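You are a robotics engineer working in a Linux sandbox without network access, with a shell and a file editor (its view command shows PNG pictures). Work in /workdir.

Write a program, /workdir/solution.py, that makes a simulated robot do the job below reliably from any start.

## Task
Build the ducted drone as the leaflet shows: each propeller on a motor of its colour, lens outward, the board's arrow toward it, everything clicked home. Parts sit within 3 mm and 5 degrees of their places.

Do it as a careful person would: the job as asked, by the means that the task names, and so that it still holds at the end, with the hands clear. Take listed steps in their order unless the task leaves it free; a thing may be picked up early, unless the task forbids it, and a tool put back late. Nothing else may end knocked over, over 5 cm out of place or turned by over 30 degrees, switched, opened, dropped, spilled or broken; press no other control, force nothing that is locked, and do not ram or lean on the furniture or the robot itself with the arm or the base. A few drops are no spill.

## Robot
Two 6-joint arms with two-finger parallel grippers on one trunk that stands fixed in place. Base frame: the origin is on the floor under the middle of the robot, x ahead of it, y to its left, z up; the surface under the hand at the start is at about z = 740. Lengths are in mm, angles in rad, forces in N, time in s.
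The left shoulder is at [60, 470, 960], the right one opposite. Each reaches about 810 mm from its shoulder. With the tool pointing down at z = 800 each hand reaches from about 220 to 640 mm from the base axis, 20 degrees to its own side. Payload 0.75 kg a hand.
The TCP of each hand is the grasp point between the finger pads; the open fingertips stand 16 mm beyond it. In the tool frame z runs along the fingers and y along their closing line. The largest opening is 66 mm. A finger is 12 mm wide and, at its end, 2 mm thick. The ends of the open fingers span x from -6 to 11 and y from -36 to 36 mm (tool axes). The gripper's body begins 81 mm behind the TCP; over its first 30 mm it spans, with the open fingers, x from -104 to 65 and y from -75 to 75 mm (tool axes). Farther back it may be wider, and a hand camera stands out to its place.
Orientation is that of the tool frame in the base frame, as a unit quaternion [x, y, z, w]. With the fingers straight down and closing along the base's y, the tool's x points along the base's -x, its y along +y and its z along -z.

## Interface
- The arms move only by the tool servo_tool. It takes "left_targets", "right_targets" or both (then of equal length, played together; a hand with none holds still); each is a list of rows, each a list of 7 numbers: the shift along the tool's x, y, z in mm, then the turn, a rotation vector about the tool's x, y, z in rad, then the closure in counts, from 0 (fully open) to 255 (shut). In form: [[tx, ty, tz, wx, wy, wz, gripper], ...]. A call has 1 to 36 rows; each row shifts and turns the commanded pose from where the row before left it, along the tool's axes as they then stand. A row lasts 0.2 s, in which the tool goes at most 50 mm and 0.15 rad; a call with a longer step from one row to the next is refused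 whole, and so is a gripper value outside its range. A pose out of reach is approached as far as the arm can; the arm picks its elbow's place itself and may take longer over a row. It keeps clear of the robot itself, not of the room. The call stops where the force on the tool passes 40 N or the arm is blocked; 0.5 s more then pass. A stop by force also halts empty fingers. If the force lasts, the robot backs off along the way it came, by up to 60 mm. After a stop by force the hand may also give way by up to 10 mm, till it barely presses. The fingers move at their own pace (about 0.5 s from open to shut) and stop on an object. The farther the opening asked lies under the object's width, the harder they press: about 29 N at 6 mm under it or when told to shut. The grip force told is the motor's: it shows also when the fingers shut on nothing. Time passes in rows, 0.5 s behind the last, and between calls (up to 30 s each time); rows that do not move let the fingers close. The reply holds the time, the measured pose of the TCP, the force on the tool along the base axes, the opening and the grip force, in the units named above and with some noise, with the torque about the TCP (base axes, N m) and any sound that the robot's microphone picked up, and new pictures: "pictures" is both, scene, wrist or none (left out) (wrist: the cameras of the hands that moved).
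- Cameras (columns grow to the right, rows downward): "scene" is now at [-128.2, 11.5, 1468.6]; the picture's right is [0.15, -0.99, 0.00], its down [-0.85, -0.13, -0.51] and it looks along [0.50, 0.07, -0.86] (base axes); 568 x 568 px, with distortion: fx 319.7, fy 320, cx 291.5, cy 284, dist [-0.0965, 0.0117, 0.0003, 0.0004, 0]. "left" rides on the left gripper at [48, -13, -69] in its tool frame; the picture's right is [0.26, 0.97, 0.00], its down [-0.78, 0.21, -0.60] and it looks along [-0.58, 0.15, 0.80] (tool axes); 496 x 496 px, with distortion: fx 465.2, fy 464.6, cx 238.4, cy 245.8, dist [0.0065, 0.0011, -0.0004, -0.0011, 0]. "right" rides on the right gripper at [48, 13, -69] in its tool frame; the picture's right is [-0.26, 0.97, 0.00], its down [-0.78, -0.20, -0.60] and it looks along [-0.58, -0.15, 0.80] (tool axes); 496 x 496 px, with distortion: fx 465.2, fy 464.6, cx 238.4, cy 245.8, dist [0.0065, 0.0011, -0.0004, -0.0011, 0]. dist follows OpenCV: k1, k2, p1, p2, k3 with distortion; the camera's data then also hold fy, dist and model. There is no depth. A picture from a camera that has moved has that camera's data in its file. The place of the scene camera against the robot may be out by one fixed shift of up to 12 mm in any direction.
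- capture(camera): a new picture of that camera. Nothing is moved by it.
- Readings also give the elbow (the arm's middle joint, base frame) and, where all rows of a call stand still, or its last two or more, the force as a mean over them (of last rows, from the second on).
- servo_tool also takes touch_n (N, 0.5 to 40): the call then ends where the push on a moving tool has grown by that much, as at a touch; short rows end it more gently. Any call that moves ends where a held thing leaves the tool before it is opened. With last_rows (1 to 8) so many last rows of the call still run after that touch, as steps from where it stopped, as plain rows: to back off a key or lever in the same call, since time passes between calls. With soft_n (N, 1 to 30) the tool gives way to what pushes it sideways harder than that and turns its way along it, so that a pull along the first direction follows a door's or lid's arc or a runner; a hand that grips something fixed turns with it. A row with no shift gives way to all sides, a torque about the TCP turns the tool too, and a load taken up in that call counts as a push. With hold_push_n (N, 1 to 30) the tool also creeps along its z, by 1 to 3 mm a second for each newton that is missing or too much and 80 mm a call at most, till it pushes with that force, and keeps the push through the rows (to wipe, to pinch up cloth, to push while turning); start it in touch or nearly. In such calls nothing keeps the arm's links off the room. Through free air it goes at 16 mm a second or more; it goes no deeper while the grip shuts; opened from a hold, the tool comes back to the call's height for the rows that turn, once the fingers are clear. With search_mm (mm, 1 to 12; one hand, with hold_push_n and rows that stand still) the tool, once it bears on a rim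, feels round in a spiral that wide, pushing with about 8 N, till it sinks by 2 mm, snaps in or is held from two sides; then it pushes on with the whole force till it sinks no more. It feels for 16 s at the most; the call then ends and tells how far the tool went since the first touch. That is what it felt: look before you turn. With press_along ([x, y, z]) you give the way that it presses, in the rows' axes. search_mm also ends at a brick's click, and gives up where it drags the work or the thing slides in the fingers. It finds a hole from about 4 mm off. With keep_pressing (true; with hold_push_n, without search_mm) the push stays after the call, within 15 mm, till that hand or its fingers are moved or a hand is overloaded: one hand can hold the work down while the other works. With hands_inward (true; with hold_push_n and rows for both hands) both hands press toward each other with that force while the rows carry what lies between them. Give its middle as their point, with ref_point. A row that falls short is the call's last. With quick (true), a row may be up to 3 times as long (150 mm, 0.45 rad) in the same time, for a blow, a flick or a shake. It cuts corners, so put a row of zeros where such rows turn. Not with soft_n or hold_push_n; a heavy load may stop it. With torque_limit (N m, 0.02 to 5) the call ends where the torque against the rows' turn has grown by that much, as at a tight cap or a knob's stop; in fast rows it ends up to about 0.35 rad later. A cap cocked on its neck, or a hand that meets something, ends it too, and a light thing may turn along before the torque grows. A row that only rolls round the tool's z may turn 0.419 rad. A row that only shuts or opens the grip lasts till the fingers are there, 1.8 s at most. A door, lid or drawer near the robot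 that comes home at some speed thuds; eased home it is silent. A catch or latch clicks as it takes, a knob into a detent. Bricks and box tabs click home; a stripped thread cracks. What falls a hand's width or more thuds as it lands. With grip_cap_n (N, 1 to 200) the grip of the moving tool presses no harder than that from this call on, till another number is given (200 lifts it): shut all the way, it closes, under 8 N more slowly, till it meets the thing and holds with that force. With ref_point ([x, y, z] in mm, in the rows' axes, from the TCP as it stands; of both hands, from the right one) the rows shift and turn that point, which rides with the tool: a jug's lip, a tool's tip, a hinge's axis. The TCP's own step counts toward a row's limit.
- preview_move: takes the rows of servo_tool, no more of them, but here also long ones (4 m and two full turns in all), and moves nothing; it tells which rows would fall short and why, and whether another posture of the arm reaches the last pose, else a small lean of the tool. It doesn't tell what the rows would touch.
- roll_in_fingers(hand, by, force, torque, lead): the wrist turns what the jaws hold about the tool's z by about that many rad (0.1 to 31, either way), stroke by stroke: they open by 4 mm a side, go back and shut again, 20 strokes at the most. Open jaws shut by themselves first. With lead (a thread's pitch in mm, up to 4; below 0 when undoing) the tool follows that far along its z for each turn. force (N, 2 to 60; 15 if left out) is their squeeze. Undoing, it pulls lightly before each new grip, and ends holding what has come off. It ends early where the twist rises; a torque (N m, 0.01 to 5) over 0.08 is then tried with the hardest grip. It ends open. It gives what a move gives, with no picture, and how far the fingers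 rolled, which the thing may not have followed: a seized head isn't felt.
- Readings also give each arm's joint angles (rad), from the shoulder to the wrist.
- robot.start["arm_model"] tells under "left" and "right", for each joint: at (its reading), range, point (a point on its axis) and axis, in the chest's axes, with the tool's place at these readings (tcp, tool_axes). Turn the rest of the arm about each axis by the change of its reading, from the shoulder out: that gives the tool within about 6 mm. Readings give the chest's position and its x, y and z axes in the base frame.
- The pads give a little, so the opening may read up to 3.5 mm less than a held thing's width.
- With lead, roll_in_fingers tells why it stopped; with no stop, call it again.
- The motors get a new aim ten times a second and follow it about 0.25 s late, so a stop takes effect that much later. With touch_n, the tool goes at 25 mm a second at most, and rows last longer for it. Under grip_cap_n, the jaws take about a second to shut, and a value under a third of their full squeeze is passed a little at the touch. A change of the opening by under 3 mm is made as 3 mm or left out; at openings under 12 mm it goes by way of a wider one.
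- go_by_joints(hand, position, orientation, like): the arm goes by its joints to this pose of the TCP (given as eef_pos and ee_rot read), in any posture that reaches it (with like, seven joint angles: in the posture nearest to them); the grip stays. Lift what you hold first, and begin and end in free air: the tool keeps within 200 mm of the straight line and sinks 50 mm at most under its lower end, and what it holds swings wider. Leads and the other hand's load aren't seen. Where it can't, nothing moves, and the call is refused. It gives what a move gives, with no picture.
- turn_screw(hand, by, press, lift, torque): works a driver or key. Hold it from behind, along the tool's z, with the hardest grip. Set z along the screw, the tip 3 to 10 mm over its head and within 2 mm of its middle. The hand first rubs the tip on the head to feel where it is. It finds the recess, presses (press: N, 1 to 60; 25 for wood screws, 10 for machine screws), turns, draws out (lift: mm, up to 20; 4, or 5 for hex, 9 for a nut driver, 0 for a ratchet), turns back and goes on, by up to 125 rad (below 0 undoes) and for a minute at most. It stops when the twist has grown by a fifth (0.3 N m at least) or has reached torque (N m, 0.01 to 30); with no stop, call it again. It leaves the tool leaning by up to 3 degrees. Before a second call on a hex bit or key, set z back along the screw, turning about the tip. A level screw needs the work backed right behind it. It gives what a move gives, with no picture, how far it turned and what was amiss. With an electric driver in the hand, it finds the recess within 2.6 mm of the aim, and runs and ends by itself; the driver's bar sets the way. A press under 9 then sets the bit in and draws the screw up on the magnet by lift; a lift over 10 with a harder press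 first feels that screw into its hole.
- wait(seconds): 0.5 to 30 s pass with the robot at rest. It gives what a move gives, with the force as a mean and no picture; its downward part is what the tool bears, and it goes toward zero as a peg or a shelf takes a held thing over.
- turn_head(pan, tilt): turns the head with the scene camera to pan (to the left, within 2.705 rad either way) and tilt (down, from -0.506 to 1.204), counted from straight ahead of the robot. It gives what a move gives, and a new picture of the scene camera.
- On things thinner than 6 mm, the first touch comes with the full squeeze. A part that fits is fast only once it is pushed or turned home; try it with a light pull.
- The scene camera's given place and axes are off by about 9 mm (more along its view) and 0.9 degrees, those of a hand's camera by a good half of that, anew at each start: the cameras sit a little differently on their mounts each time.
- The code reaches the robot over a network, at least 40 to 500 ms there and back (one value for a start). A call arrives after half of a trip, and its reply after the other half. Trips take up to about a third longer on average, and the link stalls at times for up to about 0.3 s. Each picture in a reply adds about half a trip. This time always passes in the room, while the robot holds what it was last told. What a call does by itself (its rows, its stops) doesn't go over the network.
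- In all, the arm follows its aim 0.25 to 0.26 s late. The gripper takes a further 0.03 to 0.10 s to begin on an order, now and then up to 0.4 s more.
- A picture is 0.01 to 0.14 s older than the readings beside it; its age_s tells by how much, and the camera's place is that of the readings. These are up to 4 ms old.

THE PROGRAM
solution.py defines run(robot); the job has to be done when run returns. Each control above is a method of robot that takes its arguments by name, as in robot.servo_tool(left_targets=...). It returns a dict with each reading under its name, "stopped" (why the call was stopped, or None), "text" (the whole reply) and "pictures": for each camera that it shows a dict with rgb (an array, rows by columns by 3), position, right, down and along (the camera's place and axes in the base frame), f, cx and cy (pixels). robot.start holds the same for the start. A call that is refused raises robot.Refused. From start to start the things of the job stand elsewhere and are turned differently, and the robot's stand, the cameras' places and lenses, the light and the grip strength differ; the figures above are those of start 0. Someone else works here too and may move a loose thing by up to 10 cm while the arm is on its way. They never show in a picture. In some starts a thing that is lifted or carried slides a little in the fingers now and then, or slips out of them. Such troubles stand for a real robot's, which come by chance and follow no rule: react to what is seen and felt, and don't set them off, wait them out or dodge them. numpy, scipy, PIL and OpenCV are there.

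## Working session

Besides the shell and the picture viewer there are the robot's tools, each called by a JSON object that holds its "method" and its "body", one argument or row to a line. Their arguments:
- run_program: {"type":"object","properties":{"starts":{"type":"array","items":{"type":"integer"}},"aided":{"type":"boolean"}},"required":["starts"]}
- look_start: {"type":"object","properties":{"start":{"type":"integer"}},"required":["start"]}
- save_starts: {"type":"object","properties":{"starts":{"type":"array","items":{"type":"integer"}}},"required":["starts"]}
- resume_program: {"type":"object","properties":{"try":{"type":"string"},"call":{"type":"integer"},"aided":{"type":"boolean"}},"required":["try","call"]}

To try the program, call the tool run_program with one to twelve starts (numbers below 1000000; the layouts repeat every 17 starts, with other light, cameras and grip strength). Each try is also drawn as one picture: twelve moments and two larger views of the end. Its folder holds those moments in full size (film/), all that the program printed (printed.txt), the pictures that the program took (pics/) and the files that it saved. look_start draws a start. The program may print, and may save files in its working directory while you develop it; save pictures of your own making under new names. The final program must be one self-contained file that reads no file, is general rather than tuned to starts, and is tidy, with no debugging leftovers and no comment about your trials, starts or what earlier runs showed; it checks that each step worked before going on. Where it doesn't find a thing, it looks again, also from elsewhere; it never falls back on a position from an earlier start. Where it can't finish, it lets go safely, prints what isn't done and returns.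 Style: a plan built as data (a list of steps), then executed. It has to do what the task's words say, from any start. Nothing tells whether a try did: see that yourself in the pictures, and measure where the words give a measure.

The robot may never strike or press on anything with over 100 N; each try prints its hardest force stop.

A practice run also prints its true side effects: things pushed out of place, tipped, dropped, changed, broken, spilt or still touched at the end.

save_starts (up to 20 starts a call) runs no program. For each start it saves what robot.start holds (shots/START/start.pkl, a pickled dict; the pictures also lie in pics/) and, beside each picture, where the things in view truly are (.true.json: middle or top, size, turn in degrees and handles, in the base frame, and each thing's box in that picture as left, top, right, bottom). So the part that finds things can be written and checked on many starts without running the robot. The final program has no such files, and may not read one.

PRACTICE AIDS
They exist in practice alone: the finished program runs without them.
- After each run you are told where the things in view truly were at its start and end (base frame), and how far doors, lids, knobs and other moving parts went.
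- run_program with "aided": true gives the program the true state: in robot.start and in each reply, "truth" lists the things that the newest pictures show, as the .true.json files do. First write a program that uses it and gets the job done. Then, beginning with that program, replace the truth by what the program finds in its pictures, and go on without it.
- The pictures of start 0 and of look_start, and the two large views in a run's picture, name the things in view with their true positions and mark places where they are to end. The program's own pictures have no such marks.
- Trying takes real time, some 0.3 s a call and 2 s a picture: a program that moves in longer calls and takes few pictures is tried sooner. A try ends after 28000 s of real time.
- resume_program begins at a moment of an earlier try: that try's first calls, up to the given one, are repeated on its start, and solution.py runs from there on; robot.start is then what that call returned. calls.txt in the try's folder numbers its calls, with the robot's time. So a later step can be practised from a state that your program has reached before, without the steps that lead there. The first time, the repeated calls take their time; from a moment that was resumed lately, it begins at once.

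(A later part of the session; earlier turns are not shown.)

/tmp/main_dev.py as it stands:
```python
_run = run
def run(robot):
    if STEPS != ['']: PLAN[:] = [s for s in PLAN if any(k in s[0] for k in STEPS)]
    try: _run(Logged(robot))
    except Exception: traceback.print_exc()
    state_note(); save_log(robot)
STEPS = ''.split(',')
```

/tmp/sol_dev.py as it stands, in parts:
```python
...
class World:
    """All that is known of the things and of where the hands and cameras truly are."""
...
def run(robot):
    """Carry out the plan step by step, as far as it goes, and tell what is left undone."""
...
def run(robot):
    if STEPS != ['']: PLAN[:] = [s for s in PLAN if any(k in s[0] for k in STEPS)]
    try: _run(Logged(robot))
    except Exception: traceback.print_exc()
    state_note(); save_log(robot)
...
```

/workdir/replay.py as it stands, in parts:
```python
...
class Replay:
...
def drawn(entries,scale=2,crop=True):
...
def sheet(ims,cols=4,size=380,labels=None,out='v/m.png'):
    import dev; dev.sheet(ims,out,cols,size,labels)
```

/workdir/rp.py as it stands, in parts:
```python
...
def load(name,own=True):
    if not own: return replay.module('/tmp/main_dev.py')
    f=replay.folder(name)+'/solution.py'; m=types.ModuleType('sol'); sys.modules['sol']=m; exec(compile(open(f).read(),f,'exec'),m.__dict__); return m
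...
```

```bash
cd /workdir; R=032_start126; grep -n MISTRUST runs/032_*/notes.txt | cut -c1-100; awk '$1>=318 && $1<=400' runs/$R/notes.txt | grep -v "option\|trim" | cut -c1-170
```

```text
runs/032_start79/notes.txt:130: 13 MISTRUST head
320    track left duct 4 share 0.81 hits 101 odd 0.3 blur 0/0 [-0.17 -0.    0.05  0.    0.11 -0.26] (452.7 -38.8 772.6) yaw 135.5 tilt 0.2
320    track left chassis share 0.71 hits 97 odd 0.3 blur 3/1 [-0.16  0.13  0.02  0.12 -0.06  0.06] (387.3 8.8 740.3) yaw 89.9 tilt 0.3
320    track left chassis share 0.74 hits 101 odd 0.2 blur 23/3 [-0.12  0.19 -0.08  0.32 -0.13  0.13] (387.2 8.7 740.3) yaw 90.0 tilt 0.3
320   align [-0.09 -0.15 -0.59 -0.24 -0.53 -0.1 ]
321    track left duct 4 share 0.82 hits 98 odd 0.3 blur 0/0 [-0.14  0.04 -0.02  0.01  0.08 -0.2 ] (452.8 -39.4 767.9) yaw 135.6 tilt 0.4
321    track left chassis share 0.67 hits 96 odd 0.2 blur 7/1 [-0.09  0.15  0.06  0.31 -0.12 -0.11] (387.3 8.6 740.5) yaw 89.9 tilt 0.3
321    track left chassis share 0.67 hits 98 odd 0.1 blur 24/3 [-0.08  0.16  0.03  0.38 -0.14 -0.1 ] (387.2 8.6 740.5) yaw 89.9 tilt 0.3
321    track left chassis share 0.66 hits 94 odd 0.1 blur 82/15 [-0.08  0.16  0.09  0.32 -0.13 -0.03] (387.2 8.6 740.4) yaw 89.9 tilt 0.3
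321   went to 0.00 [ 0.1   0.46  0.65 -1.77 -0.38  6.58] [ 0.9 -1.9  2.3]
322    track left duct 4 share 0.89 hits 108 odd 0.5 blur 0/0 [-0.02 -0.21  0.04 -0.1   0.1  -0.22] (451.9 -38.2 764.5) yaw 134.9 tilt 0.3
322    track left chassis share 0.64 hits 87 odd 0.2 blur 8/1 [-0.07  0.22 -0.02  0.07  0.01 -0.11] (387.4 8.8 740.5) yaw 90.0 tilt 0.3
322    track left chassis share 0.65 hits 88 odd 0.2 blur 25/3 [-0.07  0.27 -0.06  0.13  0.   -0.16] (387.4 8.7 740.6) yaw 90.0 tilt 0.4
322    track left chassis share 0.66 hits 86 odd 0.2 blur 86/21 [-0.08  0.29 -0.06  0.11  0.01 -0.19] (387.4 8.7 740.6) yaw 90.0 tilt 0.4
322   went to 0.00 [-0.1   0.38  0.02 -0.23 -0.27  3.2 ] [-2.9  5.1  0.8]
323    track left duct 4 share 0.89 hits 109 odd 0.9 blur 0/0 [ 0.11 -0.27 -0.04 -0.1   0.07 -0.11] (450.8 -38.3 760.8) yaw 134.9 tilt 0.3
323    track left chassis share 0.62 hits 82 odd 0.3 blur 8/1 [-0.15  0.23 -0.1   0.25 -0.07 -0.2 ] (387.3 8.6 740.6) yaw 90.1 tilt 0.4
323    track left chassis share 0.63 hits 83 odd 0.3 blur 26/3 [-0.14  0.3  -0.19  0.4  -0.12 -0.2 ] (387.2 8.5 740.6) yaw 90.2 tilt 0.4
323    track left chassis share 0.61 hits 80 odd 0.2 blur 89/21 [-0.17  0.32 -0.19  0.4  -0.11 -0.28] (387.2 8.5 740.7) yaw 90.2 tilt 0.4
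323   went to 0.00 [-0.07  0.29 -0.1   0.54  0.49 -0.47] [ 1.8 -2.2  1.9]
324    track left duct 4 share 0.88 hits 107 odd 0.4 blur 0/0 [ 0.1  -0.16 -0.04 -0.06  0.06 -0.08] (451.1 -38.7 758.7) yaw 135.1 tilt 0.2
324    track left chassis share 0.58 hits 70 odd 0.2 blur 4/1 [-0.13  0.16 -0.01  0.12  0.01 -0.14] (387.4 8.7 740.5) yaw 90.0 tilt 0.3
324    track left chassis share 0.60 hits 74 odd 0.1 blur 25/3 [-0.12  0.19 -0.09  0.26 -0.04 -0.13] (387.3 8.6 740.5) yaw 90.1 tilt 0.3
324    track left chassis share 0.27 hits 21 odd 6.3 blur 90/21 [-1.58 -4.35 20.04 14.81  4.25  2.11] (372.3 5.7 740.4) yaw 69.4 tilt 0.2
324   went to 14.00 [ 0.03  0.2   0.04  0.02  0.69 11.4 ] [-7.6  8.9  2. ]
328    track left duct 4 share 0.89 hits 110 odd 0.2 blur 0/0 [ 0.04 -0.06 -0.06 -0.03  0.08 -0.1 ] (453.2 -39.6 758.2) yaw 135.2 tilt 0.8
328    track left chassis share 0.62 hits 79 odd 0.1 blur 4/1 [-0.09  0.11 -0.05  0.03  0.   -0.15] (387.5 8.7 740.5) yaw 90.1 tilt 0.2
328    track left chassis share 0.61 hits 81 odd 0.1 blur 25/3 [-0.08  0.18 -0.16  0.17 -0.04 -0.22] (387.4 8.6 740.6) yaw 90.2 tilt 0.3
328    track left chassis share 0.59 hits 78 odd 0.1 blur 89/15 [-0.11  0.21 -0.22  0.22 -0.05 -0.33] (387.4 8.6 740.7) yaw 90.2 tilt 0.3
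328   align [ 0.31  0.22 -0.18 -0.55  0.26 -0.09]
329    track left duct 4 share 0.84 hits 104 odd 0.7 blur 0/0 [ 0.09  0.23  0.05  0.04  0.   -0.1 ] (451.4 -37.9 750.0) yaw 135.4 tilt 0.5
329    track left chassis share 0.56 hits 49 odd 0.1 blur 8/1 [-0.1   0.05 -0.03  0.1  -0.   -0.03] (387.5 8.7 740.4) yaw 90.0 tilt 0.2
329    track left chassis share 0.58 hits 53 odd 0.0 blur 28/3 [-0.03  0.12 -0.29  0.39 -0.15 -0.09] (387.3 8.4 740.5) yaw 90.3 tilt 0.2
329    track left chassis share 0.56 hits 51 odd 0.0 blur 97/15 [ 0.01  0.2  -0.7   0.9  -0.36 -0.14] (387.0 8.0 740.5) yaw 90.7 tilt 0.2
329   went to 0.00 [ 0.17  0.2   0.31  0.42 -0.28  2.73] [-8.7  9.8  2. ]
330    track left duct 4 share 0.83 hits 85 odd 0.6 blur 0/0 [0.12 0.1  0.   0.03 0.11 0.01] (451.7 -38.3 749.8) yaw 134.6 tilt 0.2
330    track left chassis share 0.50 hits 37 odd 0.1 blur 8/1 [-0.11  0.04 -0.01  0.32  0.03  0.1 ] (387.3 8.6 740.3) yaw 90.0 tilt 0.2
330    track left chassis share 0.41 hits 62 odd 2.7 blur 28/3 [ 0.3   0.58 -2.38 -3.71 -1.27  1.07] (391.2 9.5 738.8) yaw 92.5 tilt 0.2
330    track left chassis share 0.34 hits 52 odd 0.3 blur 97/15 [ 0.36  0.68 -3.21 -2.68 -1.53  0.17] (390.6 8.6 739.7) yaw 93.3 tilt 0.1
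330 SETBACK the chassis is not where it was 
336    turn chassis [56. 11.]
336    found head chassis share 0.78 hits 128 odd 0.0 blur 0/0 [-0.08 -0.15 -0.35  0.4  -0.13 -1.63] (383.8 8.2 741.4) yaw 89.9 tilt 0.1
336 workplace (390.0 -10.0 740.0) yaw 89.9 tilt 0.0 right cost 27 from 31 free 7
337    track left duct 4 share 0.89 hits 113 odd 0.4 blur 0/0 [-0.09 -0.04 -0.01 -0.1   0.06 -0.04] (449.8 -38.6 794.4) yaw 135.3 tilt 0.2
337    track left chassis share 0.70 hits 120 odd 1.7 blur 14/1 [-0.02  0.01  0.12 -3.24 -0.91 -0.79] (388.1 8.9 740.3) yaw 89.8 tilt 0.0
337    track left chassis share 0.71 hits 119 odd 1.0 blur 24/3 [-0.15  0.05  0.36 -3.57 -0.79 -0.97] (388.4 9.1 740.5) yaw 89.5 tilt 0.2
338    track left duct 4 share 0.90 hits 114 odd 0.3 blur 0/0 [-0.08 -0.11 -0.02 -0.07  0.05 -0.07] (449.2 -41.0 774.5) yaw 134.7 tilt 0.2
338    track left chassis share 0.68 hits 95 odd 0.2 blur 4/1 [-0.11  0.11  0.11  0.06  0.09  0.09] (387.0 8.6 739.9) yaw 89.8 tilt 0.2
338    track left chassis share 0.69 hits 94 odd 0.1 blur 22/3 [-0.09  0.17 -0.02  0.28  0.05  0.07] (386.8 8.4 740.0) yaw 89.9 tilt 0.2
338    track left chassis share 0.68 hits 95 odd 0.1 blur 78/17 [-0.12  0.17  0.08  0.14  0.09  0.07] (386.9 8.5 739.9) yaw 89.8 tilt 0.2
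338   went to 14.00 [ 0.01  0.32 -0.09 -0.47  2.87 13.63] [-6.8  7.   1.6]
341    track left duct 4 share 0.82 hits 99 odd 0.1 blur 0/0 [-0.09 -0.05 -0.   -0.02  0.02 -0.04] (452.1 -39.2 772.1) yaw 135.2 tilt 0.7
341    track left chassis share 0.72 hits 99 odd 0.3 blur 3/1 [-0.11  0.13 -0.03  0.2  -0.05  0.02] (387.0 8.4 740.0) yaw 89.8 tilt 0.2
341   align [-0.53  0.43 -0.35 -0.16 -0.68 -0.1 ]
346    track left duct 4 share 0.87 hits 106 odd 0.1 blur 0/0 [-0.08 -0.07  0.01 -0.03  0.02 -0.05] (452.1 -40.0 772.7) yaw 135.4 tilt 0.5
346    track left chassis share 0.71 hits 93 odd 0.3 blur 3/1 [-0.05  0.09 -0.04  0.02 -0.23 -0.02] (387.2 8.2 739.9) yaw 89.9 tilt 0.1
346    track left chassis share 0.73 hits 95 odd 0.1 blur 23/3 [-0.02  0.13 -0.09  0.12 -0.27  0.02] (387.1 8.1 739.9) yaw 89.9 tilt 0.1
346   align [-0.35  0.15 -0.52  0.21 -0.02 -0.11]
347    track left duct 4 share 0.90 hits 114 odd 0.8 blur 0/0 [ 0.12 -0.2  -0.03 -0.09  0.05 -0.  ] (449.6 -36.9 761.0) yaw 135.3 tilt 0.9
347    track left chassis share 0.67 hits 86 odd 0.2 blur 7/1 [-0.13  0.14 -0.1   0.12 -0.09 -0.4 ] (387.1 8.2 740.3) yaw 90.0 tilt 0.2
347    track left chassis share 0.68 hits 83 odd 0.2 blur 26/3 [-0.12  0.28 -0.26  0.33 -0.15 -0.58] (387.0 8.0 740.5) yaw 90.2 tilt 0.3
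347    track left chassis share 0.68 hits 83 odd 0.3 blur 88/21 [-0.22  0.32 -0.21  0.28 -0.08 -0.74] (387.0 8.1 740.7) yaw 90.1 tilt 0.4
347   went to 0.00 [-0.45 -0.75  0.34  2.57 -0.23 -0.17] [0.7 0.2 0.8]
348    track left duct 4 share 0.88 hits 107 odd 0.6 blur 0/0 [ 0.11 -0.18 -0.01 -0.08  0.04 -0.01] (448.9 -37.9 758.0) yaw 134.5 tilt 0.5
348    track left chassis share 0.68 hits 85 odd 0.3 blur 8/1 [-0.15  0.14 -0.17  0.32  0.26 -0.12] (386.8 8.4 740.2) yaw 90.1 tilt 0.2
348    track left chassis share 0.67 hits 87 odd 0.2 blur 26/3 [-0.06  0.26 -0.6   0.86  0.04 -0.18] (386.5 7.9 740.2) yaw 90.5 tilt 0.2
348    track left chassis share 0.67 hits 84 odd 0.0 blur 90/21 [-0.03  0.25 -0.77  1.05 -0.05 -0.18] (386.3 7.7 740.2) yaw 90.7 tilt 0.1
348   went to 0.00 [-0.24 -0.39 -0.58  2.02  1.03 -2.99] [-8.8  9.3  1.8]
349    track left duct 4 share 0.89 hits 108 odd 0.8 blur 0/0 [ 0.15 -0.16 -0.03 -0.1   0.06  0.  ] (449.7 -38.6 755.4) yaw 134.7 tilt 0.2
349    track left chassis share 0.65 hits 77 odd 0.4 blur 3/1 [-0.21  0.07  0.02  0.15 -0.08 -0.13] (387.1 8.2 740.1) yaw 90.0 tilt 0.2
349    track left chassis share 0.67 hits 75 odd 0.1 blur 26/3 [-0.05  0.18 -0.37  0.68 -0.35 -0.02] (386.7 7.7 740.0) yaw 90.4 tilt 0.1
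349    track left chassis share 0.67 hits 76 odd 0.1 blur 92/21 [-0.14  0.17 -0.31  0.59 -0.28 -0.13] (386.8 7.8 740.1) yaw 90.3 tilt 0.2
349   went to 14.00 [-0.1  -0.04 -0.3   1.22  1.    8.47] [-2.6  3.7  1.8]
351    track left duct 4 share 0.91 hits 98 odd 0.3 blur 0/0 [ 0.11 -0.12 -0.01 -0.06  0.01  0.02] (452.0 -39.3 755.0) yaw 134.9 tilt 0.6
351    track left chassis share 0.53 hits 55 odd 0.2 blur 3/1 [-0.08  0.12 -0.    0.12  0.03 -0.06] (387.1 8.2 740.0) yaw 90.0 tilt 0.2
351    track left chassis share 0.55 hits 57 odd 0.1 blur 26/3 [-0.02  0.22 -0.39  0.66 -0.2  -0.01] (386.7 7.8 740.0) yaw 90.4 tilt 0.2
351    track left chassis share 0.55 hits 58 odd 0.1 blur 93/15 [ 0.    0.26 -0.44  0.73 -0.24 -0.02] (386.7 7.7 740.0) yaw 90.5 tilt 0.2
351   align [ 0.02  0.42  0.12 -0.24  0.13 -0.04]
352    track left duct 4 share 0.83 hits 83 odd 0.5 blur 0/0 [ 0.06  0.01 -0.02 -0.02  0.08  0.1 ] (451.5 -38.2 751.4) yaw 134.9 tilt 0.4
352    track left chassis share 0.55 hits 44 odd 0.1 blur 8/1 [-0.07  0.07  0.04  0.12  0.09  0.23] (387.0 8.3 739.8) yaw 90.0 tilt 0.1
352    track left chassis share 0.56 hits 43 odd 0.1 blur 28/3 [-0.14  0.03  0.1   0.05  0.15  0.18] (387.1 8.4 739.8) yaw 89.9 tilt 0.2
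352    track left chassis share 0.54 hits 40 odd 0.1 blur 97/15 [-0.08  0.08 -0.02  0.18  0.08  0.19] (387.0 8.3 739.8) yaw 90.1 tilt 0.1
352   went to 0.00 [-0.36  0.28 -0.14 -0.03 -0.61  4.8 ] [ 1.3 -2.1  2.1]
353    track left duct 4 share 0.84 hits 97 odd 2.9 blur 0/0 [ 0.03 -0.04 -0.01  0.01  0.24  0.22] (451.8 -39.0 749.9) yaw 134.8 tilt 0.1
353    track left chassis share 0.48 hits 39 odd 0.2 blur 8/1 [-0.1   0.04  0.07 -0.   -0.27  0.14] (387.3 8.0 739.8) yaw 89.9 tilt 0.1
353    track left chassis share 0.46 hits 35 odd 0.1 blur 28/3 [-0.08  0.06  0.05 -0.01 -0.27  0.07] (387.3 8.0 739.8) yaw 90.0 tilt 0.1
353    track left chassis share 0.50 hits 39 odd 0.1 blur 96/15 [-0.1   0.09  0.04  0.05 -0.26  0.09] (387.2 8.0 739.8) yaw 90.0 tilt 0.2
353 SETBACK the chassis is not where it was 
359    turn chassis [50. 12.]
359    found head chassis share 0.79 hits 115 odd 0.1 blur 0/0 [ 0.17  0.34 -0.14 -0.27  0.29 -2.97] (382.5 8.7 742.3) yaw 90.1 tilt 0.4
359 workplace (390.0 -10.0 740.0) yaw 90.1 tilt 0.0 right cost 27 from 31 free 7
360    track left duct 4 share 0.87 hits 111 odd 3.7 blur 0/0 [-0.16 -0.27 -0.08 -0.16  0.17  0.22] (448.3 -38.4 796.2) yaw 135.1 tilt 0.3
360    track left chassis share 0.68 hits 110 odd 1.3 blur 13/1 [-0.09 -0.02  0.21 -2.66 -0.7  -0.5 ] (386.8 9.4 740.1) yaw 89.9 tilt 0.1
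360    track left chassis share 0.70 hits 115 odd 0.7 blur 23/3 [-0.15  0.03  0.34 -2.89 -0.61 -0.72] (386.9 9.5 740.4) yaw 89.8 tilt 0.2
361    track left duct 4 share 0.90 hits 112 odd 4.0 blur 0/0 [-0.14 -0.37 -0.1  -0.17  0.15  0.2 ] (448.9 -40.2 772.7) yaw 135.0 tilt 0.4
361    track left chassis share 0.68 hits 91 odd 0.3 blur 4/1 [-0.1   0.06 -0.02  0.34 -0.17 -0.  ] (385.8 8.7 740.0) yaw 90.0 tilt 0.1
361    track left chassis share 0.68 hits 92 odd 0.1 blur 23/3 [-0.08  0.15 -0.14  0.55 -0.23 -0.03] (385.6 8.5 740.0) yaw 90.1 tilt 0.1
361    track left chassis share 0.69 hits 91 odd 0.1 blur 79/17 [-0.05  0.15 -0.25  0.76 -0.29  0.04] (385.4 8.4 739.9) yaw 90.2 tilt 0.1
361   went to 14.00 [ 0.02  0.31 -0.04 -0.86  2.3  11.96] [-8.   9.3  0.9]
364    track left duct 4 share 0.85 hits 100 odd 2.2 blur 0/0 [-0.19 -0.21 -0.05 -0.08  0.12  0.2 ] (451.4 -39.2 771.4) yaw 135.3 tilt 0.7
364    track left chassis share 0.71 hits 93 odd 0.2 blur 3/1 [-0.02  0.09 -0.17  0.23  0.02 -0.02] (385.7 8.7 740.0) yaw 90.2 tilt 0.1
364    track left chassis share 0.68 hits 89 odd 0.1 blur 23/3 [ 0.01  0.18 -0.29  0.44 -0.04 -0.04] (385.5 8.6 740.0) yaw 90.3 tilt 0.1
364    track left chassis share 0.71 hits 94 odd 0.1 blur 80/15 [ 0.    0.24 -0.35  0.51 -0.04 -0.14] (385.5 8.5 740.1) yaw 90.4 tilt 0.2
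364   align [-0.19  0.34 -0.16 -0.6   0.38 -0.09]
365    track left duct 4 share 0.90 hits 112 odd 5.3 blur 0/0 [ 0.01 -0.51 -0.08 -0.21  0.13  0.2 ] (448.7 -37.2 764.7) yaw 135.0 tilt 0.7
365    track left chassis share 0.62 hits 87 odd 0.3 blur 7/1 [-0.1   0.15 -0.02  0.4   0.18  0.02] (385.4 8.8 740.0) yaw 90.2 tilt 0.2
365    track left chassis share 0.62 hits 87 odd 0.2 blur 25/3 [-0.11  0.2  -0.12  0.56  0.14 -0.03] (385.2 8.6 740.1) yaw 90.3 tilt 0.2
365    track left chassis share 0.62 hits 87 odd 0.1 blur 86/21 [-0.12  0.22 -0.12  0.57  0.15 -0.04] (385.2 8.6 740.1) yaw 90.3 tilt 0.2
365   went to 0.00 [-0.28 -0.26 -0.15  1.19  0.33  3.94] [-3.   2.1  0.7]
366    track left duct 4 share 0.89 hits 102 odd 2.3 blur 0/0 [-0.14 -0.27 -0.01 -0.1   0.12  0.2 ] (450.7 -39.5 760.2) yaw 135.0 tilt 0.4
366    track left chassis share 0.62 hits 81 odd 0.3 blur 8/1 [-0.04  0.22 -0.21  0.14 -0.15 -0.27] (385.7 8.5 740.2) yaw 90.4 tilt 0.2
366    track left chassis share 0.66 hits 82 odd 0.2 blur 26/3 [-0.02  0.27 -0.76  0.74 -0.39 -0.52] (385.4 8.0 740.4) yaw 90.9 tilt 0.1
366    track left chassis share 0.63 hits 79 odd 0.1 blur 89/15 [ 0.01  0.31 -0.9   0.94 -0.47 -0.51] (385.2 7.8 740.4) yaw 91.1 tilt 0.1
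366   went to 0.00 [-0.1   0.46 -0.3  -1.58  0.71 -0.74] [ 3.1 -4.3  1.9]
367    track left duct 4 share 0.90 hits 102 odd 2.4 blur 0/0 [-0.12 -0.25 -0.04 -0.1   0.12  0.21] (450.7 -39.4 758.8) yaw 135.3 tilt 0.4
367    track left chassis share 0.64 hits 82 odd 0.3 blur 4/1 [-0.11  0.13 -0.19  0.07  0.01  0.03] (385.7 8.7 739.9) yaw 90.5 tilt 0.2
367    track left chassis share 0.66 hits 83 odd 0.1 blur 25/3 [-0.04  0.21 -0.68  0.65 -0.24 -0.05] (385.3 8.2 740.0) yaw 91.0 tilt 0.1
367    track left chassis share 0.64 hits 82 odd 0.1 blur 89/15 [-0.05  0.23 -0.71  0.69 -0.26 -0.07] (385.3 8.2 740.0) yaw 91.0 tilt 0.1
367   went to 14.00 [ 0.05  0.5  -0.08 -1.69  0.79 12.12] [ 3.6 -4.7 -2.9]
369    track left duct 4 share 0.89 hits 107 odd 4.7 blur 0/0 [-0.   -0.45 -0.07 -0.2   0.14  0.21] (451.5 -38.3 757.5) yaw 135.5 tilt 0.8
369    track left chassis share 0.59 hits 72 odd 0.2 blur 3/1 [-0.07  0.13 -0.05 -0.01 -0.07 -0.01] (385.8 8.7 740.0) yaw 90.4 tilt 0.2
369    track left chassis share 0.58 hits 73 odd 0.1 blur 26/3 [-0.06  0.19 -0.28  0.27 -0.19 -0.08] (385.6 8.4 740.0) yaw 90.6 tilt 0.2
369    track left chassis share 0.61 hits 75 odd 0.0 blur 91/15 [-0.02  0.21 -0.51  0.52 -0.3  -0.12] (385.5 8.2 740.1) yaw 90.9 tilt 0.1
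369   align [-0.02  0.22 -0.2  -0.13 -0.43 -0.09]
370    track left duct 4 share 0.82 hits 97 odd 4.6 blur 0/0 [-0.02 -0.3  -0.07 -0.17  0.2   0.27] (450.3 -37.1 753.5) yaw 135.5 tilt 0.5
370    track left chassis share 0.56 hits 44 odd 0.1 blur 8/1 [-0.07  0.07 -0.01  0.16  0.02 -0.01] (385.7 8.6 740.0) yaw 90.4 tilt 0.1
370    track left chassis share 0.58 hits 45 odd 0.1 blur 27/3 [-0.07  0.1   0.05  0.14  0.04  0.03] (385.7 8.7 739.9) yaw 90.3 tilt 0.1
370    track left chassis share 0.00 hits 0 odd 8.0 blur 94/21 [  1.67   4.83 -20.88 -17.7    9.81   0.48] (396.6 25.8 740.3) yaw 111.8 tilt 0.3
370   went to 0.00 [-0.23  0.24  0.17  0.18 -0.56  6.86] [-1.6  2.   1.6]
371    track left duct 4 share 0.86 hits 109 odd 3.2 blur 0/0 [ 0.1  -0.28 -0.04 -0.17  0.15  0.18] (449.7 -37.1 750.3) yaw 135.0 tilt 0.3
371    track left chassis share 0.66 hits 62 odd 0.1 blur 8/1 [-0.09  0.12 -0.01  0.05  0.17 -0.33] (385.7 8.8 740.3) yaw 90.4 tilt 0.2
371    track left chassis share 0.66 hits 63 odd 0.1 blur 28/3 [-0.16  0.14 -0.    0.05  0.2  -0.45] (385.7 8.8 740.4) yaw 90.4 tilt 0.2
371    track left chassis share 0.63 hits 61 odd 0.1 blur 96/15 [-0.08  0.23 -0.02  0.08  0.18 -0.41] (385.7 8.7 740.4) yaw 90.4 tilt 0.3
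371   went to 0.00 [-0.1   0.12 -0.34  0.69  0.02  3.36] [-8.4  9.1  3.8]
372    track left duct 4 share 0.87 hits 109 odd 5.0 blur 0/0 [-0.06 -0.12 -0.04 -0.    0.3   0.29] (451.0 -38.5 749.9) yaw 135.1 tilt 0.3
372    track left chassis share 0.49 hits 37 odd 0.4 blur 8/1 [-0.1   0.06 -0.04  0.03 -0.71 -0.12] (386.1 8.1 739.9) yaw 90.4 tilt 0.1
372    track left chassis share 0.38 hits 55 odd 3.8 blur 28/3 [ 0.46  0.96 -4.77 -0.93 -3.52  0.24] (388.2 6.1 738.9) yaw 95.3 tilt 0.1
372    track left chassis share 0.20 hits 8 odd 4.1 blur 96/15 [-0.88 -2.52 11.67 12.16 15.1   4.04] (367.6 16.5 740.1) yaw 78.4 tilt 0.0
372 SETBACK the chassis is not where it was 
378    turn chassis [52. 12.]
378    found head chassis share 0.75 hits 114 odd 0.0 blur 0/0 [-0.08 -0.06  0.05  0.17  0.56 -1.63] (381.5 9.0 741.0) yaw 90.6 tilt 0.1
379    track left duct 4 share 0.89 hits 118 odd 0.4 blur 0/0 [ 0.17  0.12  0.02 -0.01  0.02 -0.03] (492.6 519.2 765.5) yaw 30.0 tilt 0.2
383    track left duct 4 share 0.91 hits 241 odd 3.7 blur 12/3 [ 0.23  1.46  0.45  0.49 -1.03  3.86] (494.6 520.5 739.8) yaw 30.0 tilt 1.2
384 taking duct 4 37.08 left
385    track left left fingers share 0.99 hits 213 odd 0.1 blur 0/0 [ 0.08  0.   -0.05  0.04 -0.01  0.05] (526.4 491.7 822.5) yaw -134.4 tilt 154.7
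385    track left duct 4 share 1.00 hits 147 odd 4.2 blur 8/1 [-0.22 -0.14 -0.03 -1.09 -2.86  0.45] (495.3 518.9 738.2) yaw 29.9 tilt 1.4
386    track left duct 4 share 0.94 hits 175 odd 2.2 blur 4/1 [-0.76 -0.25  0.33 -0.23 -0.25  0.  ] (495.3 519.9 739.5) yaw 29.6 tilt 2.1
388    track left duct 4 share 0.89 hits 154 odd 1.7 blur 5/1 [-0.08  0.04  0.09 -0.1   0.13  1.24] (495.8 520.8 739.1) yaw 29.6 tilt 1.7
391    track left duct 4 share 0.86 hits 148 odd 0.3 blur 3/1 [-0.02 -0.07  0.02 -0.14 -0.03  0.32] (495.5 520.2 739.3) yaw 29.6 tilt 1.7
391   align [-0.48  0.53  0.34 -0.78 -0.32 -0.43]
392 grip duct 4 gap 2.00 off [ 0.01 -0.69  0.43 -0.7   0.02 -0.07]
394    track left duct 4 share 0.93 hits 113 odd 0.5 blur 10/11 [ 0.16 -0.08 -0.29 -0.17 -0.51 -0.17] (495.3 519.8 781.1) yaw 30.0 tilt 1.6
396    track left duct 4 share 0.75 hits 83 odd 0.5 blur 0/0 [ 0.1  -0.05 -0.1  -0.02 -0.16 -0.03] (443.6 -36.1 793.0) yaw -149.5 tilt 0.2
396    track left chassis share 0.74 hits 255 odd 6.3 blur 10/3 [ 1.13 -0.26  0.12  1.93 -0.69 -2.37] (385.2 10.4 740.4) yaw 90.2 tilt 1.1
397    track left duct 4 share 0.91 hits 106 odd 0.3 blur 0/0 [ 0.05  0.09 -0.18 -0.07 -0.06 -0.03] (447.6 -38.3 773.0) yaw -149.7 tilt 0.4
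397    track left chassis share 0.91 hits 291 odd 1.6 blur 3/1 [-0.24  0.28 -0.34  0.09 -0.14 -0.03] (384.2 9.5 739.9) yaw 90.6 tilt 0.2
397   went to 14.00 [ 0.33  0.35 -0.18  1.56  0.7  12.15] [-9.2 10.4  1.3]
```

```bash
cd /workdir; R=032_start122; awk '$1>=215 && $1<=285' runs/$R/notes.txt | grep -v "option\|trim\|track" | cut -c1-170; echo; R=032_start133; awk '$1>=245 && $1<=290' runs/$R/notes.txt | grep -v "option\|trim\|track" | cut -c1-170
```

```text
217   align [ 0.15  0.38  0.11  0.44 -0.04  0.82]
218 grip duct 1 gap 2.50 off [ 0.3  -0.1   0.22 -0.34  0.65  1.07]
223   went to 14.00 [ 0.42  0.37  0.25 -1.62  2.09 13.89] [-0.2 -0.4  1.8]
224   went to 0.00 [-0.15 -0.01  0.21  0.33 -0.95  2.06] [-1.3  2.6  1.8]
225   went to 0.00 [ 0.02 -0.01  0.17  0.09  0.08 -0.26] [-5.6  8.   1.1]
226   went to 14.00 [ 0.38  0.26  0.08 -0.6   1.15 12.8 ] [ 1.4 -1.6  1.5]
228   align [ 0.15  0.11  0.02 -0.04  0.28  0.32]
229   went to 0.00 [ 0.34 -0.07  0.41 -0.06 -0.5   3.69] [ 1.2 -2.3  1.5]
230   went to 0.00 [ 0.28  0.01 -0.05  0.05  0.38  1.58] [-6.4  9.2  3.4]
231   pressed 7 [474.76  17.34 760.8 ] [-2.   2.1  8.5] 2.90
240   pressed 11 [467.24 -24.27 763.14] [ 6.3  6.1 15.6] 65.20
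241   pressed 17 [466.77 -24.63 763.35] [16.1 12.8 19.6] 64.80
242   pressed 23 [466.71 -25.43 763.15] [13.8 13.5 24.7] 64.80
243   pressed 29 [466.61 -26.06 763.24] [16.6 14.7 32. ] 64.40
246   checked [-0.56  0.66  0.    0.26  0.23  0.81]
246 SETBACK the duct 1 did not click 
256   pressed 11 [465.78 -24.61 761.15] [ 9.1  9.  16.2] 65.20
257   pressed 17 [465.55 -24.99 760.92] [ 7.5  5.5 18.5] 64.80
258   pressed 23 [465.5  -25.54 760.78] [10.1  9.4 24.3] 64.80
259 TEXT stopped in row 5 (right hand): the force on the tool passed its limit at 40 N (the readings are from after the stop); the commanded pose is now the measured one
259   pressed 29 [465.65 -25.16 761.18] [-1.1 -1.5  1.9] 64.40
262   checked [-0.46  0.74  0.    0.3   0.2   0.82]
262 SETBACK the duct 1 did not click 
266 ASTRAY right
272   pressed 11 [465.9  -26.82 762.73] [ 1.8  3.1 14.5] 64.80
273 TEXT heard: snap
273   pressed 17 [464.62 -29.06 761.06] [ 1.6  1.4 14.9] 64.10
276   checked [-0.34  0.6   0.    0.05  0.1  -0.27]
276 STEP fit duct 2 time 642
276 taking duct 2 0.46 left
282   align [ 0.16 -0.36 -0.06  0.28 -0.36 -0.3 ]
283 grip duct 2 gap 1.10 off [ 0.06  0.04  0.3  -0.69  0.1  -0.22]

246 grip duct 2 gap 1.80 off [ 0.47  0.13  0.01 -0.07 -1.24 -0.89]
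250   went to 14.00 [-0.26  0.45 -0.08 -1.86 -0.93 12.64] [ 0.3 -0.4  2.5]
251   went to 0.00 [ 0.15 -0.48 -0.08  0.95  0.41  2.15] [-3.8  5.8  0.8]
252   went to 0.00 [-0.07  0.09 -0.1  -0.69 -0.08 -1.29] [ 1.  -0.4  2.2]
253   went to 14.00 [-0.38  0.75 -0.06 -2.64 -0.97 14.76] [ 4.7 -6.3 -4. ]
254   went to 0.00 [ 0.21 -0.4  -0.12  1.59  1.08  3.49] [-1.6  3.2  1.1]
255   went to 0.00 [ 0.24 -0.18 -0.27  0.38  0.05  0.33] [-3.2  6.2  4.5]
256   pressed 7 [322.06  38.45 761.53] [-1.   0.6  8.3] 1.80
265   pressed 11 [283.76  52.73 759.91] [ 1.2  0.6 13.3] 64.40
266   pressed 17 [283.51  51.2  759.04] [ 6.2 15.2 18.8] 63.90
267   pressed 23 [283.13  50.03 758.6 ] [ 3.4  7.8 22.1] 63.70
268   pressed 29 [282.85  49.24 758.27] [ 5.4 16.  28.4] 63.50
271   checked [-0.88 -0.35 -0.    0.06 -0.13  0.56]
271 SETBACK the duct 2 did not click 
280   pressed 11 [282.55  53.32 760.41] [-3.6 -7.7 15.5] 65.10
281 TEXT heard: snap
281   pressed 17 [282.34  52.9  759.2 ] [-0.8 -1.2 20.3] 64.90
284   checked [-0.7  -0.26 -0.    0.1  -0.19 -0.44]
284 STEP fit duct 3 time 639
284 taking duct 3 6.45 left
290   align [-0.4  -0.5  -0.14  0.83 -0.53  1.13]
```

```bash
cd /workdir; cat src/c_s_kinds.py; grep -n "def pushing" -A32 src/f_choosing.py; grep -n "def duct" -A22 src/b_shapes.py
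```

```text
# ====================================================================== kinds of things
class Grasp:
    """A way to hold a part.

    tip is the fingers' pose in the part's frame, width what they shut on and gap the opening to come with; cost tells
    how poor a choice it is, and skew by how many degrees the pads are askew to the part's sides.
    """

    def __init__(self, tip, width, gap, cost, skew=0):
        self.tip, self.width, self.gap, self.cost, self.skew = tip, width, gap, cost, skew
        self.aside = inv(tip)[1, 3]

    def moved(self, T):
        return Grasp(T @ self.tip, self.width, self.gap, self.cost, self.skew)

    def fits(self, gap):
        """Whether the opening read is that of fingers shut on the part."""
        return max(self.width - 4, 0.4) < gap < self.width + 2.5 + 0.35 * self.skew


def pinches(point, width, yaws, leans, gap=None, cost=0.0, skew=0):
    """Ways to pinch a part from above at a point of it."""
    return [Grasp(pointing_down(np.add(point, (0, 0, 3 * abs(np.sin(np.radians(lean))))), yaw + turn, lean), width,
                  gap or min(width + 20 + skew / 2, 66), cost + 0.3 * abs(lean) - 0.1 * lean + skew, skew)
            for yaw in yaws for turn in {-skew, skew} for lean in leans]


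def pressing_at(height):
    """Ways to press with shut fingers on the middle of a part."""
    return pinches((0, 0, height), 0, ROUND, LEANS, 1)


def along(reach, height, width):
    """Ways to lift an oblong part that are off its middle or askew."""
    return [grasp for x, skew in itertools.product((-reach, 0, reach), (0, 20)) if x or skew
            for grasp in pinches((x, 0, height), width, ENDS, LEANS, None, 10 * bool(x), skew)]


def all_round(size, middle, rests):
    """Ways to lift a box-like part at a point of it when it lies on another face than its underside."""
    holds = []
    for rest in rests:
        long, wide, high = np.abs(rest @ size)
        for yaws, width in (ENDS, wide), (FLANKS, long):
            point = (0, 0, max(high / 2 - 12, 1 - high / 2))
            holds += [grasp.moved(pose(rest.T, middle)) for grasp in pinches(point, width, yaws, LEANS) if width < 50]
    return holds


class Kind:
    """What is known of a kind of thing.

    It is spotted by a blob of its colour that lies at anchor and is about blob mm in radius. It looks the same after
    a turn of period degrees (0: any turn). rests are the ways it may lie, the usual one first; stand is how far above
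    the parts tray's floor it is served, and tilt by how many degrees it may lean. mistaken are the turns after which
    it looks nearly the same. A reversible part has the same shape when it is turned over. It is fitted by one of its
    grasps, moved by one of its holds and pressed home by one of its pushes.
    """

    def __init__(self, mesh, colour=None, blob=0.0, period=360, anchor=None, rests=(np.eye(3),), tilt=1.0, stand=0.0,
                 mistaken=(), reversible=False, grasps=(), holds=(), pushes=()):
        self.mesh, self.colour, self.blob, self.period = mesh, colour, blob, period
        self.rests, self.tilt, self.stand, self.mistaken = rests, tilt, stand, mistaken
        self.grasps, self.holds, self.pushes = list(grasps), list(grasps) + list(holds), list(pushes)
        self.doubt = spread((tilt, tilt, 6), (6, 6, 0.3 + tilt / 2 + stand / 2))
        self.middle = np.array([0, 0, mesh.points[:, 2].max() / 2])
        self.radius = np.linalg.norm(mesh.points - self.middle, axis=1).max()
        self.anchor = self.middle if anchor is None else np.array(anchor, float)
        self.over = pose(rx(np.pi), 2 * self.middle) if reversible else None
        if reversible:
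            self.holds += [hold.moved(self.over) for hold in self.holds]


LEANS = (0, 8, 16, 24, 32, 40, -8, -16, -24)
ROUND, SQUARE, ENDS, FLANKS = range(0, 360, 15), (0, 90, 180, 270), (0, 180), (90, 270)
UPRIGHT, OVER, SIDES, BACK = [np.eye(3)], [rx(np.pi)], [rx(np.pi / 2), rx(-np.pi / 2)], [ry(-np.pi / 2)]
TIPPED = [rz(np.radians(yaw)) @ rx(0.5) @ rz(-np.radians(yaw)) for yaw in range(0, 360, 60)]

FINGERS = Kind(fingers_shape(66))
FINGERS.middle, FINGERS.radius = np.array([0, 0, -10.0]), 30.0
STANDS = [(4, 62, 5, 15), (4, -62, 7, 18)] + [(x, y, 4, 13) for x in (-112, -64) for y in (-52, 52)]
PARTS_TRAY = Kind(tray_shape(145, 110, STANDS), SLATE, 110, 180, tilt=0.1)
DUCT_TRAY = Kind(tray_shape(125, 125), SLATE, 110, 90, tilt=0.1)
CHASSIS = Kind(chassis_shape(), YELLOW, 13, anchor=(NOSE, 0, 12), tilt=0.1, mistaken=(180,),
               grasps=[g for x, y in MOTORS for g in pinches((x, y, 10), 18.4, ROUND, LEANS[:5], 34)])
BOARD = Kind(board_shape(), RED, 15, rests=UPRIGHT + OVER, stand=8, mistaken=(90, 180, 270),
             grasps=pinches((0, 0, 1.0), 29, SQUARE, LEANS),
             holds=all_round((29, 29, 7), (0, 0, 3.5), OVER),
             pushes=pressing_at(5.7))
CAMERA = Kind(camera_shape(), YELLOW, 14, anchor=(0, 0, 15), rests=UPRIGHT + OVER + SIDES + BACK,
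              mistaken=(90, 180, 270), grasps=pinches((0, 0, 14), 22, ENDS, LEANS),
              holds=pinches((4, 0, 13), 28, FLANKS, LEANS, cost=15)
              + all_round((28, 22, 26), (4, 0, 13), OVER + SIDES + BACK),
              pushes=pressing_at(26))
CANOPY = Kind(canopy_shape(), WHITE, 26, 180, anchor=(0, 0, 20), rests=UPRIGHT + OVER + SIDES[:1],
              grasps=pinches((0, 0, 11), 38, ENDS, LEANS),
              holds=along(24, 11, 38)
              + [g for x in (-27, 0, 27) for g in all_round((76, 38, 26), (x, 0, 13), OVER + SIDES)]
              + [g for x in (-30.8, 30.8) for g in pinches((x, 0, 20.5), 2.5, FLANKS, LEANS, 16, 25)],
              pushes=pressing_at(19))
ANTENNA = Kind(antenna_shape(), PURPLE, 10, anchor=(0, 0, 45), rests=[ry(np.radians(87)), np.eye(3)], tilt=8.0,
               grasps=pinches((0, 0, 41), 15.6, ROUND, LEANS),
               holds=[g.moved(flat(degrees=roll) @ pose(ry(np.pi / 2))) for roll in ROUND
                      for x, width, cost in ((-22, 4.4, 0), (-6, 7.6, 20), (-45, 15.6, 20))
                      for g in pinches((x, 0, -3), width, ENDS, LEANS[:3] + (-8, -16), width + 13, cost)],
               pushes=pressing_at(55))
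PROPELLERS = {colour: Kind(propeller_shape(colour, hand), colour, 22, 180, tilt=2.0, stand=8,
                           grasps=pinches((0, 0, 2), 10.7, ENDS, LEANS, 30),
                           holds=[g for x in (-19, 19) for g in pinches((x, 0, 1), 12.6, ENDS, LEANS, 26, 20)]
                           + pinches((0, 0, 2), 10.7, ENDS, LEANS, 22, skew=20)
                           + pinches((0, 0, 3), 10.7, ENDS, LEANS, 18, 15),
                           pushes=pressing_at(9))
              for colour, hand in ((PINK, -1), (GREEN, 1))}
DUCT = Kind(duct_shape(), BLUE, 43, 0,
            grasps=[g for yaw in ROUND
                    for g in pinches(rz(np.radians(yaw)) @ (41.5, 0, 14), 3, (yaw - 90, yaw + 90), LEANS, 18)],
            pushes=pinches((0, 0, 12), 20, ROUND, LEANS[:3], 66))
BATTERY = Kind(battery_shape(), RED, 22, 180, anchor=(0, 0, 16), rests=UPRIGHT + SIDES[:1], reversible=True,
               grasps=pinches((0, 0, 12), 30, ENDS, LEANS) + pinches((0, 0, 12), 58, FLANKS, LEANS, cost=15),
               holds=along(17, 12, 30) + all_round((58, 30, 24), (0, 0, 12), SIDES[:1]),
               pushes=pressing_at(24))


102:    def pushing(self, thing):
103-        """The best way to press on a part. The motors' aim then lies beyond the hand, yet must clear the base."""
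104-        aims = flat(-12, 0, -25) @ thing.pose @ tips_of(thing.kind.pushes)
105-        return self.transfer(thing, thing.kind.pushes, [thing.pose], [10 * np.clip(8 - base_room(aims), 0, None)])
106-
107-    def placing(self, thing, targets, extra=0.0):
108-        """The best of these poses for the hand that holds a thing to take it to."""
109-        arm, points = thing.holder, self.obstacles(thing)
110-        grasp = Grasp(inv(thing.local), arm.grasp.width, release_gap(arm.grasp), 0)
111-        costs, best = effort(arm, targets, [grasp])[:, 0] + extra, NO_TRANSFER
112-        for i in np.argsort(costs)[:60]:
113-            if costs[i] < best.cost:
114-                cost = costs[i] + crowding(targets[i] @ grasp.tip, grasp, grasp.gap, points)
115-                best = min(best, Transfer(cost, arm, grasp, targets[i]), key=lambda transfer: transfer.cost)
116-        return best
117-
118-    def meeting(self, thing, giver, taker, seats):
119-        """Where in the air one hand should hold out a part, and by which grasp the other takes it on to a seat."""
120-        held, grasps = inv(thing.local), thing.kind.grasps
121-        hand = apply(held, hand_cloud(giver.gap))
122-        clash = np.array([room(grasp.tip, grasp, grasp.gap, hand) for grasp in grasps])
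123-        clash = np.where(clash < 1.5, np.inf, np.clip(12 - clash, 0, None) * 2) + grasp_costs(grasps)
124-        clash += effort(taker, seats, grasps).min(0)
125-        grasps, clash = [grasps[i] for i in np.argsort(clash)[:60]], np.sort(clash)[:60]
126-        poses = np.array([pose(rz(np.radians(toward)) @ ry(np.radians(tilt)) @ rz(np.radians(roll)), place)
127-                          for place in itertools.product((260, 330), (-70, 0, 70), (TABLE + 130, TABLE + 190))
128-                          for toward in range(0, 360, 20) for tilt in (30, 45, 60, 75, 90) for roll in ROUND])
129-
130-        def reaching(arm, tips):
131-            strain = arm.strain(tips) + arm.strain(tips @ flat(z=-65))
132-            return strain + stooping(tips) + 8 * np.abs(tips[..., 2, 2] + 0.75)
133-
134-        giving = reaching(giver, poses @ held) + (poses[:, 2, 3] - TABLE) / 10
156:def duct_shape():
157-    return lathe([(40, 0), (42.5, 0), (43, 24), (40, 24), (40, 0)], BLUE, 64)
158-
159-
160-def battery_shape():
161-    profile = [(None, -29), (1, -29), (0, -28), (0, -26.8), (0, 26.8), (0, 28), (1, 29), (None, 29)]
162-    return block(12, 15, 1.6, profile, [PLAIN] * 3 + [RED] + [PLAIN] * 3).moved(pose(ry(np.pi / 2), (0, 0, 12)))
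163-
164-
165-# Points all over the printed face of the battery.
166-LABEL = np.stack(np.meshgrid(np.arange(-22, 23), np.arange(-11, 12), 24), -1)[:, :, 0]
167-
168-
169-def tray_shape(half_x, half_y, stands=()):
170-    """A tray, made of small pieces so that it can be drawn when a part of it lies behind a camera."""
171-    tile = patch(oblong(half_x / 5 - 0.6, half_y / 5 - 0.6), 5, SLATE)
172-    floor = [tile.at((half_x - 3) * i / 5, (half_y - 3) * j / 5) for i in range(-4, 5, 2) for j in range(-4, 5, 2)]
173-    walls = [box(half / 5, 1.5, 0, 11, SLATE).at(half * i / 5, away - 1.5).at(degrees=turn) for i in range(-4, 5, 2)
174-             for half, away, turns in ((half_x, half_y, (0, 180)), (half_y, half_x, (90, 270))) for turn in turns]
175-    return join(floor + walls + [cylinder(radius, 5, top, PLAIN, 8).at(x, y) for x, y, radius, top in stands])
176-
177-
178-def fingers_shape(gap):
```

```bash
cd /workdir; cat > t38.py <<'EOF'
"""Outline points of the level-0 track of a thing at given calls (red = no edge)."""
import rp,replay,sys,numpy as np,cv2
name,key=sys.argv[1],sys.argv[2]; calls=list(map(int,sys.argv[3].split(',')))
S=rp.load(name); R=replay.Replay(name,max(calls)); E=[]; seen=set()
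cmp=S.World.compare
def compare(self,eye,thing,scenery,*a,**k):
    r=cmp(self,eye,thing,scenery,*a,**k); n=len(S.CALLS)
    if n in calls and thing.name==key and n not in seen:
        seen.add(n); E.append((n,key,'',S.DEBUG['outline'],S.DEBUG['offset'],r[0].share))
    return r
S.World.compare=compare
try: S.run(R)
except replay.Done: pass
replay.sheet(replay.drawn(E,crop=False),2,600)
EOF
python t38.py 032_start126 chassis 321,330
```

```text
41 Setback on the way to fit the nose camera: the nose camera is not where it was
330 Setback on the way to fit duct 4: the chassis is not where it was
```

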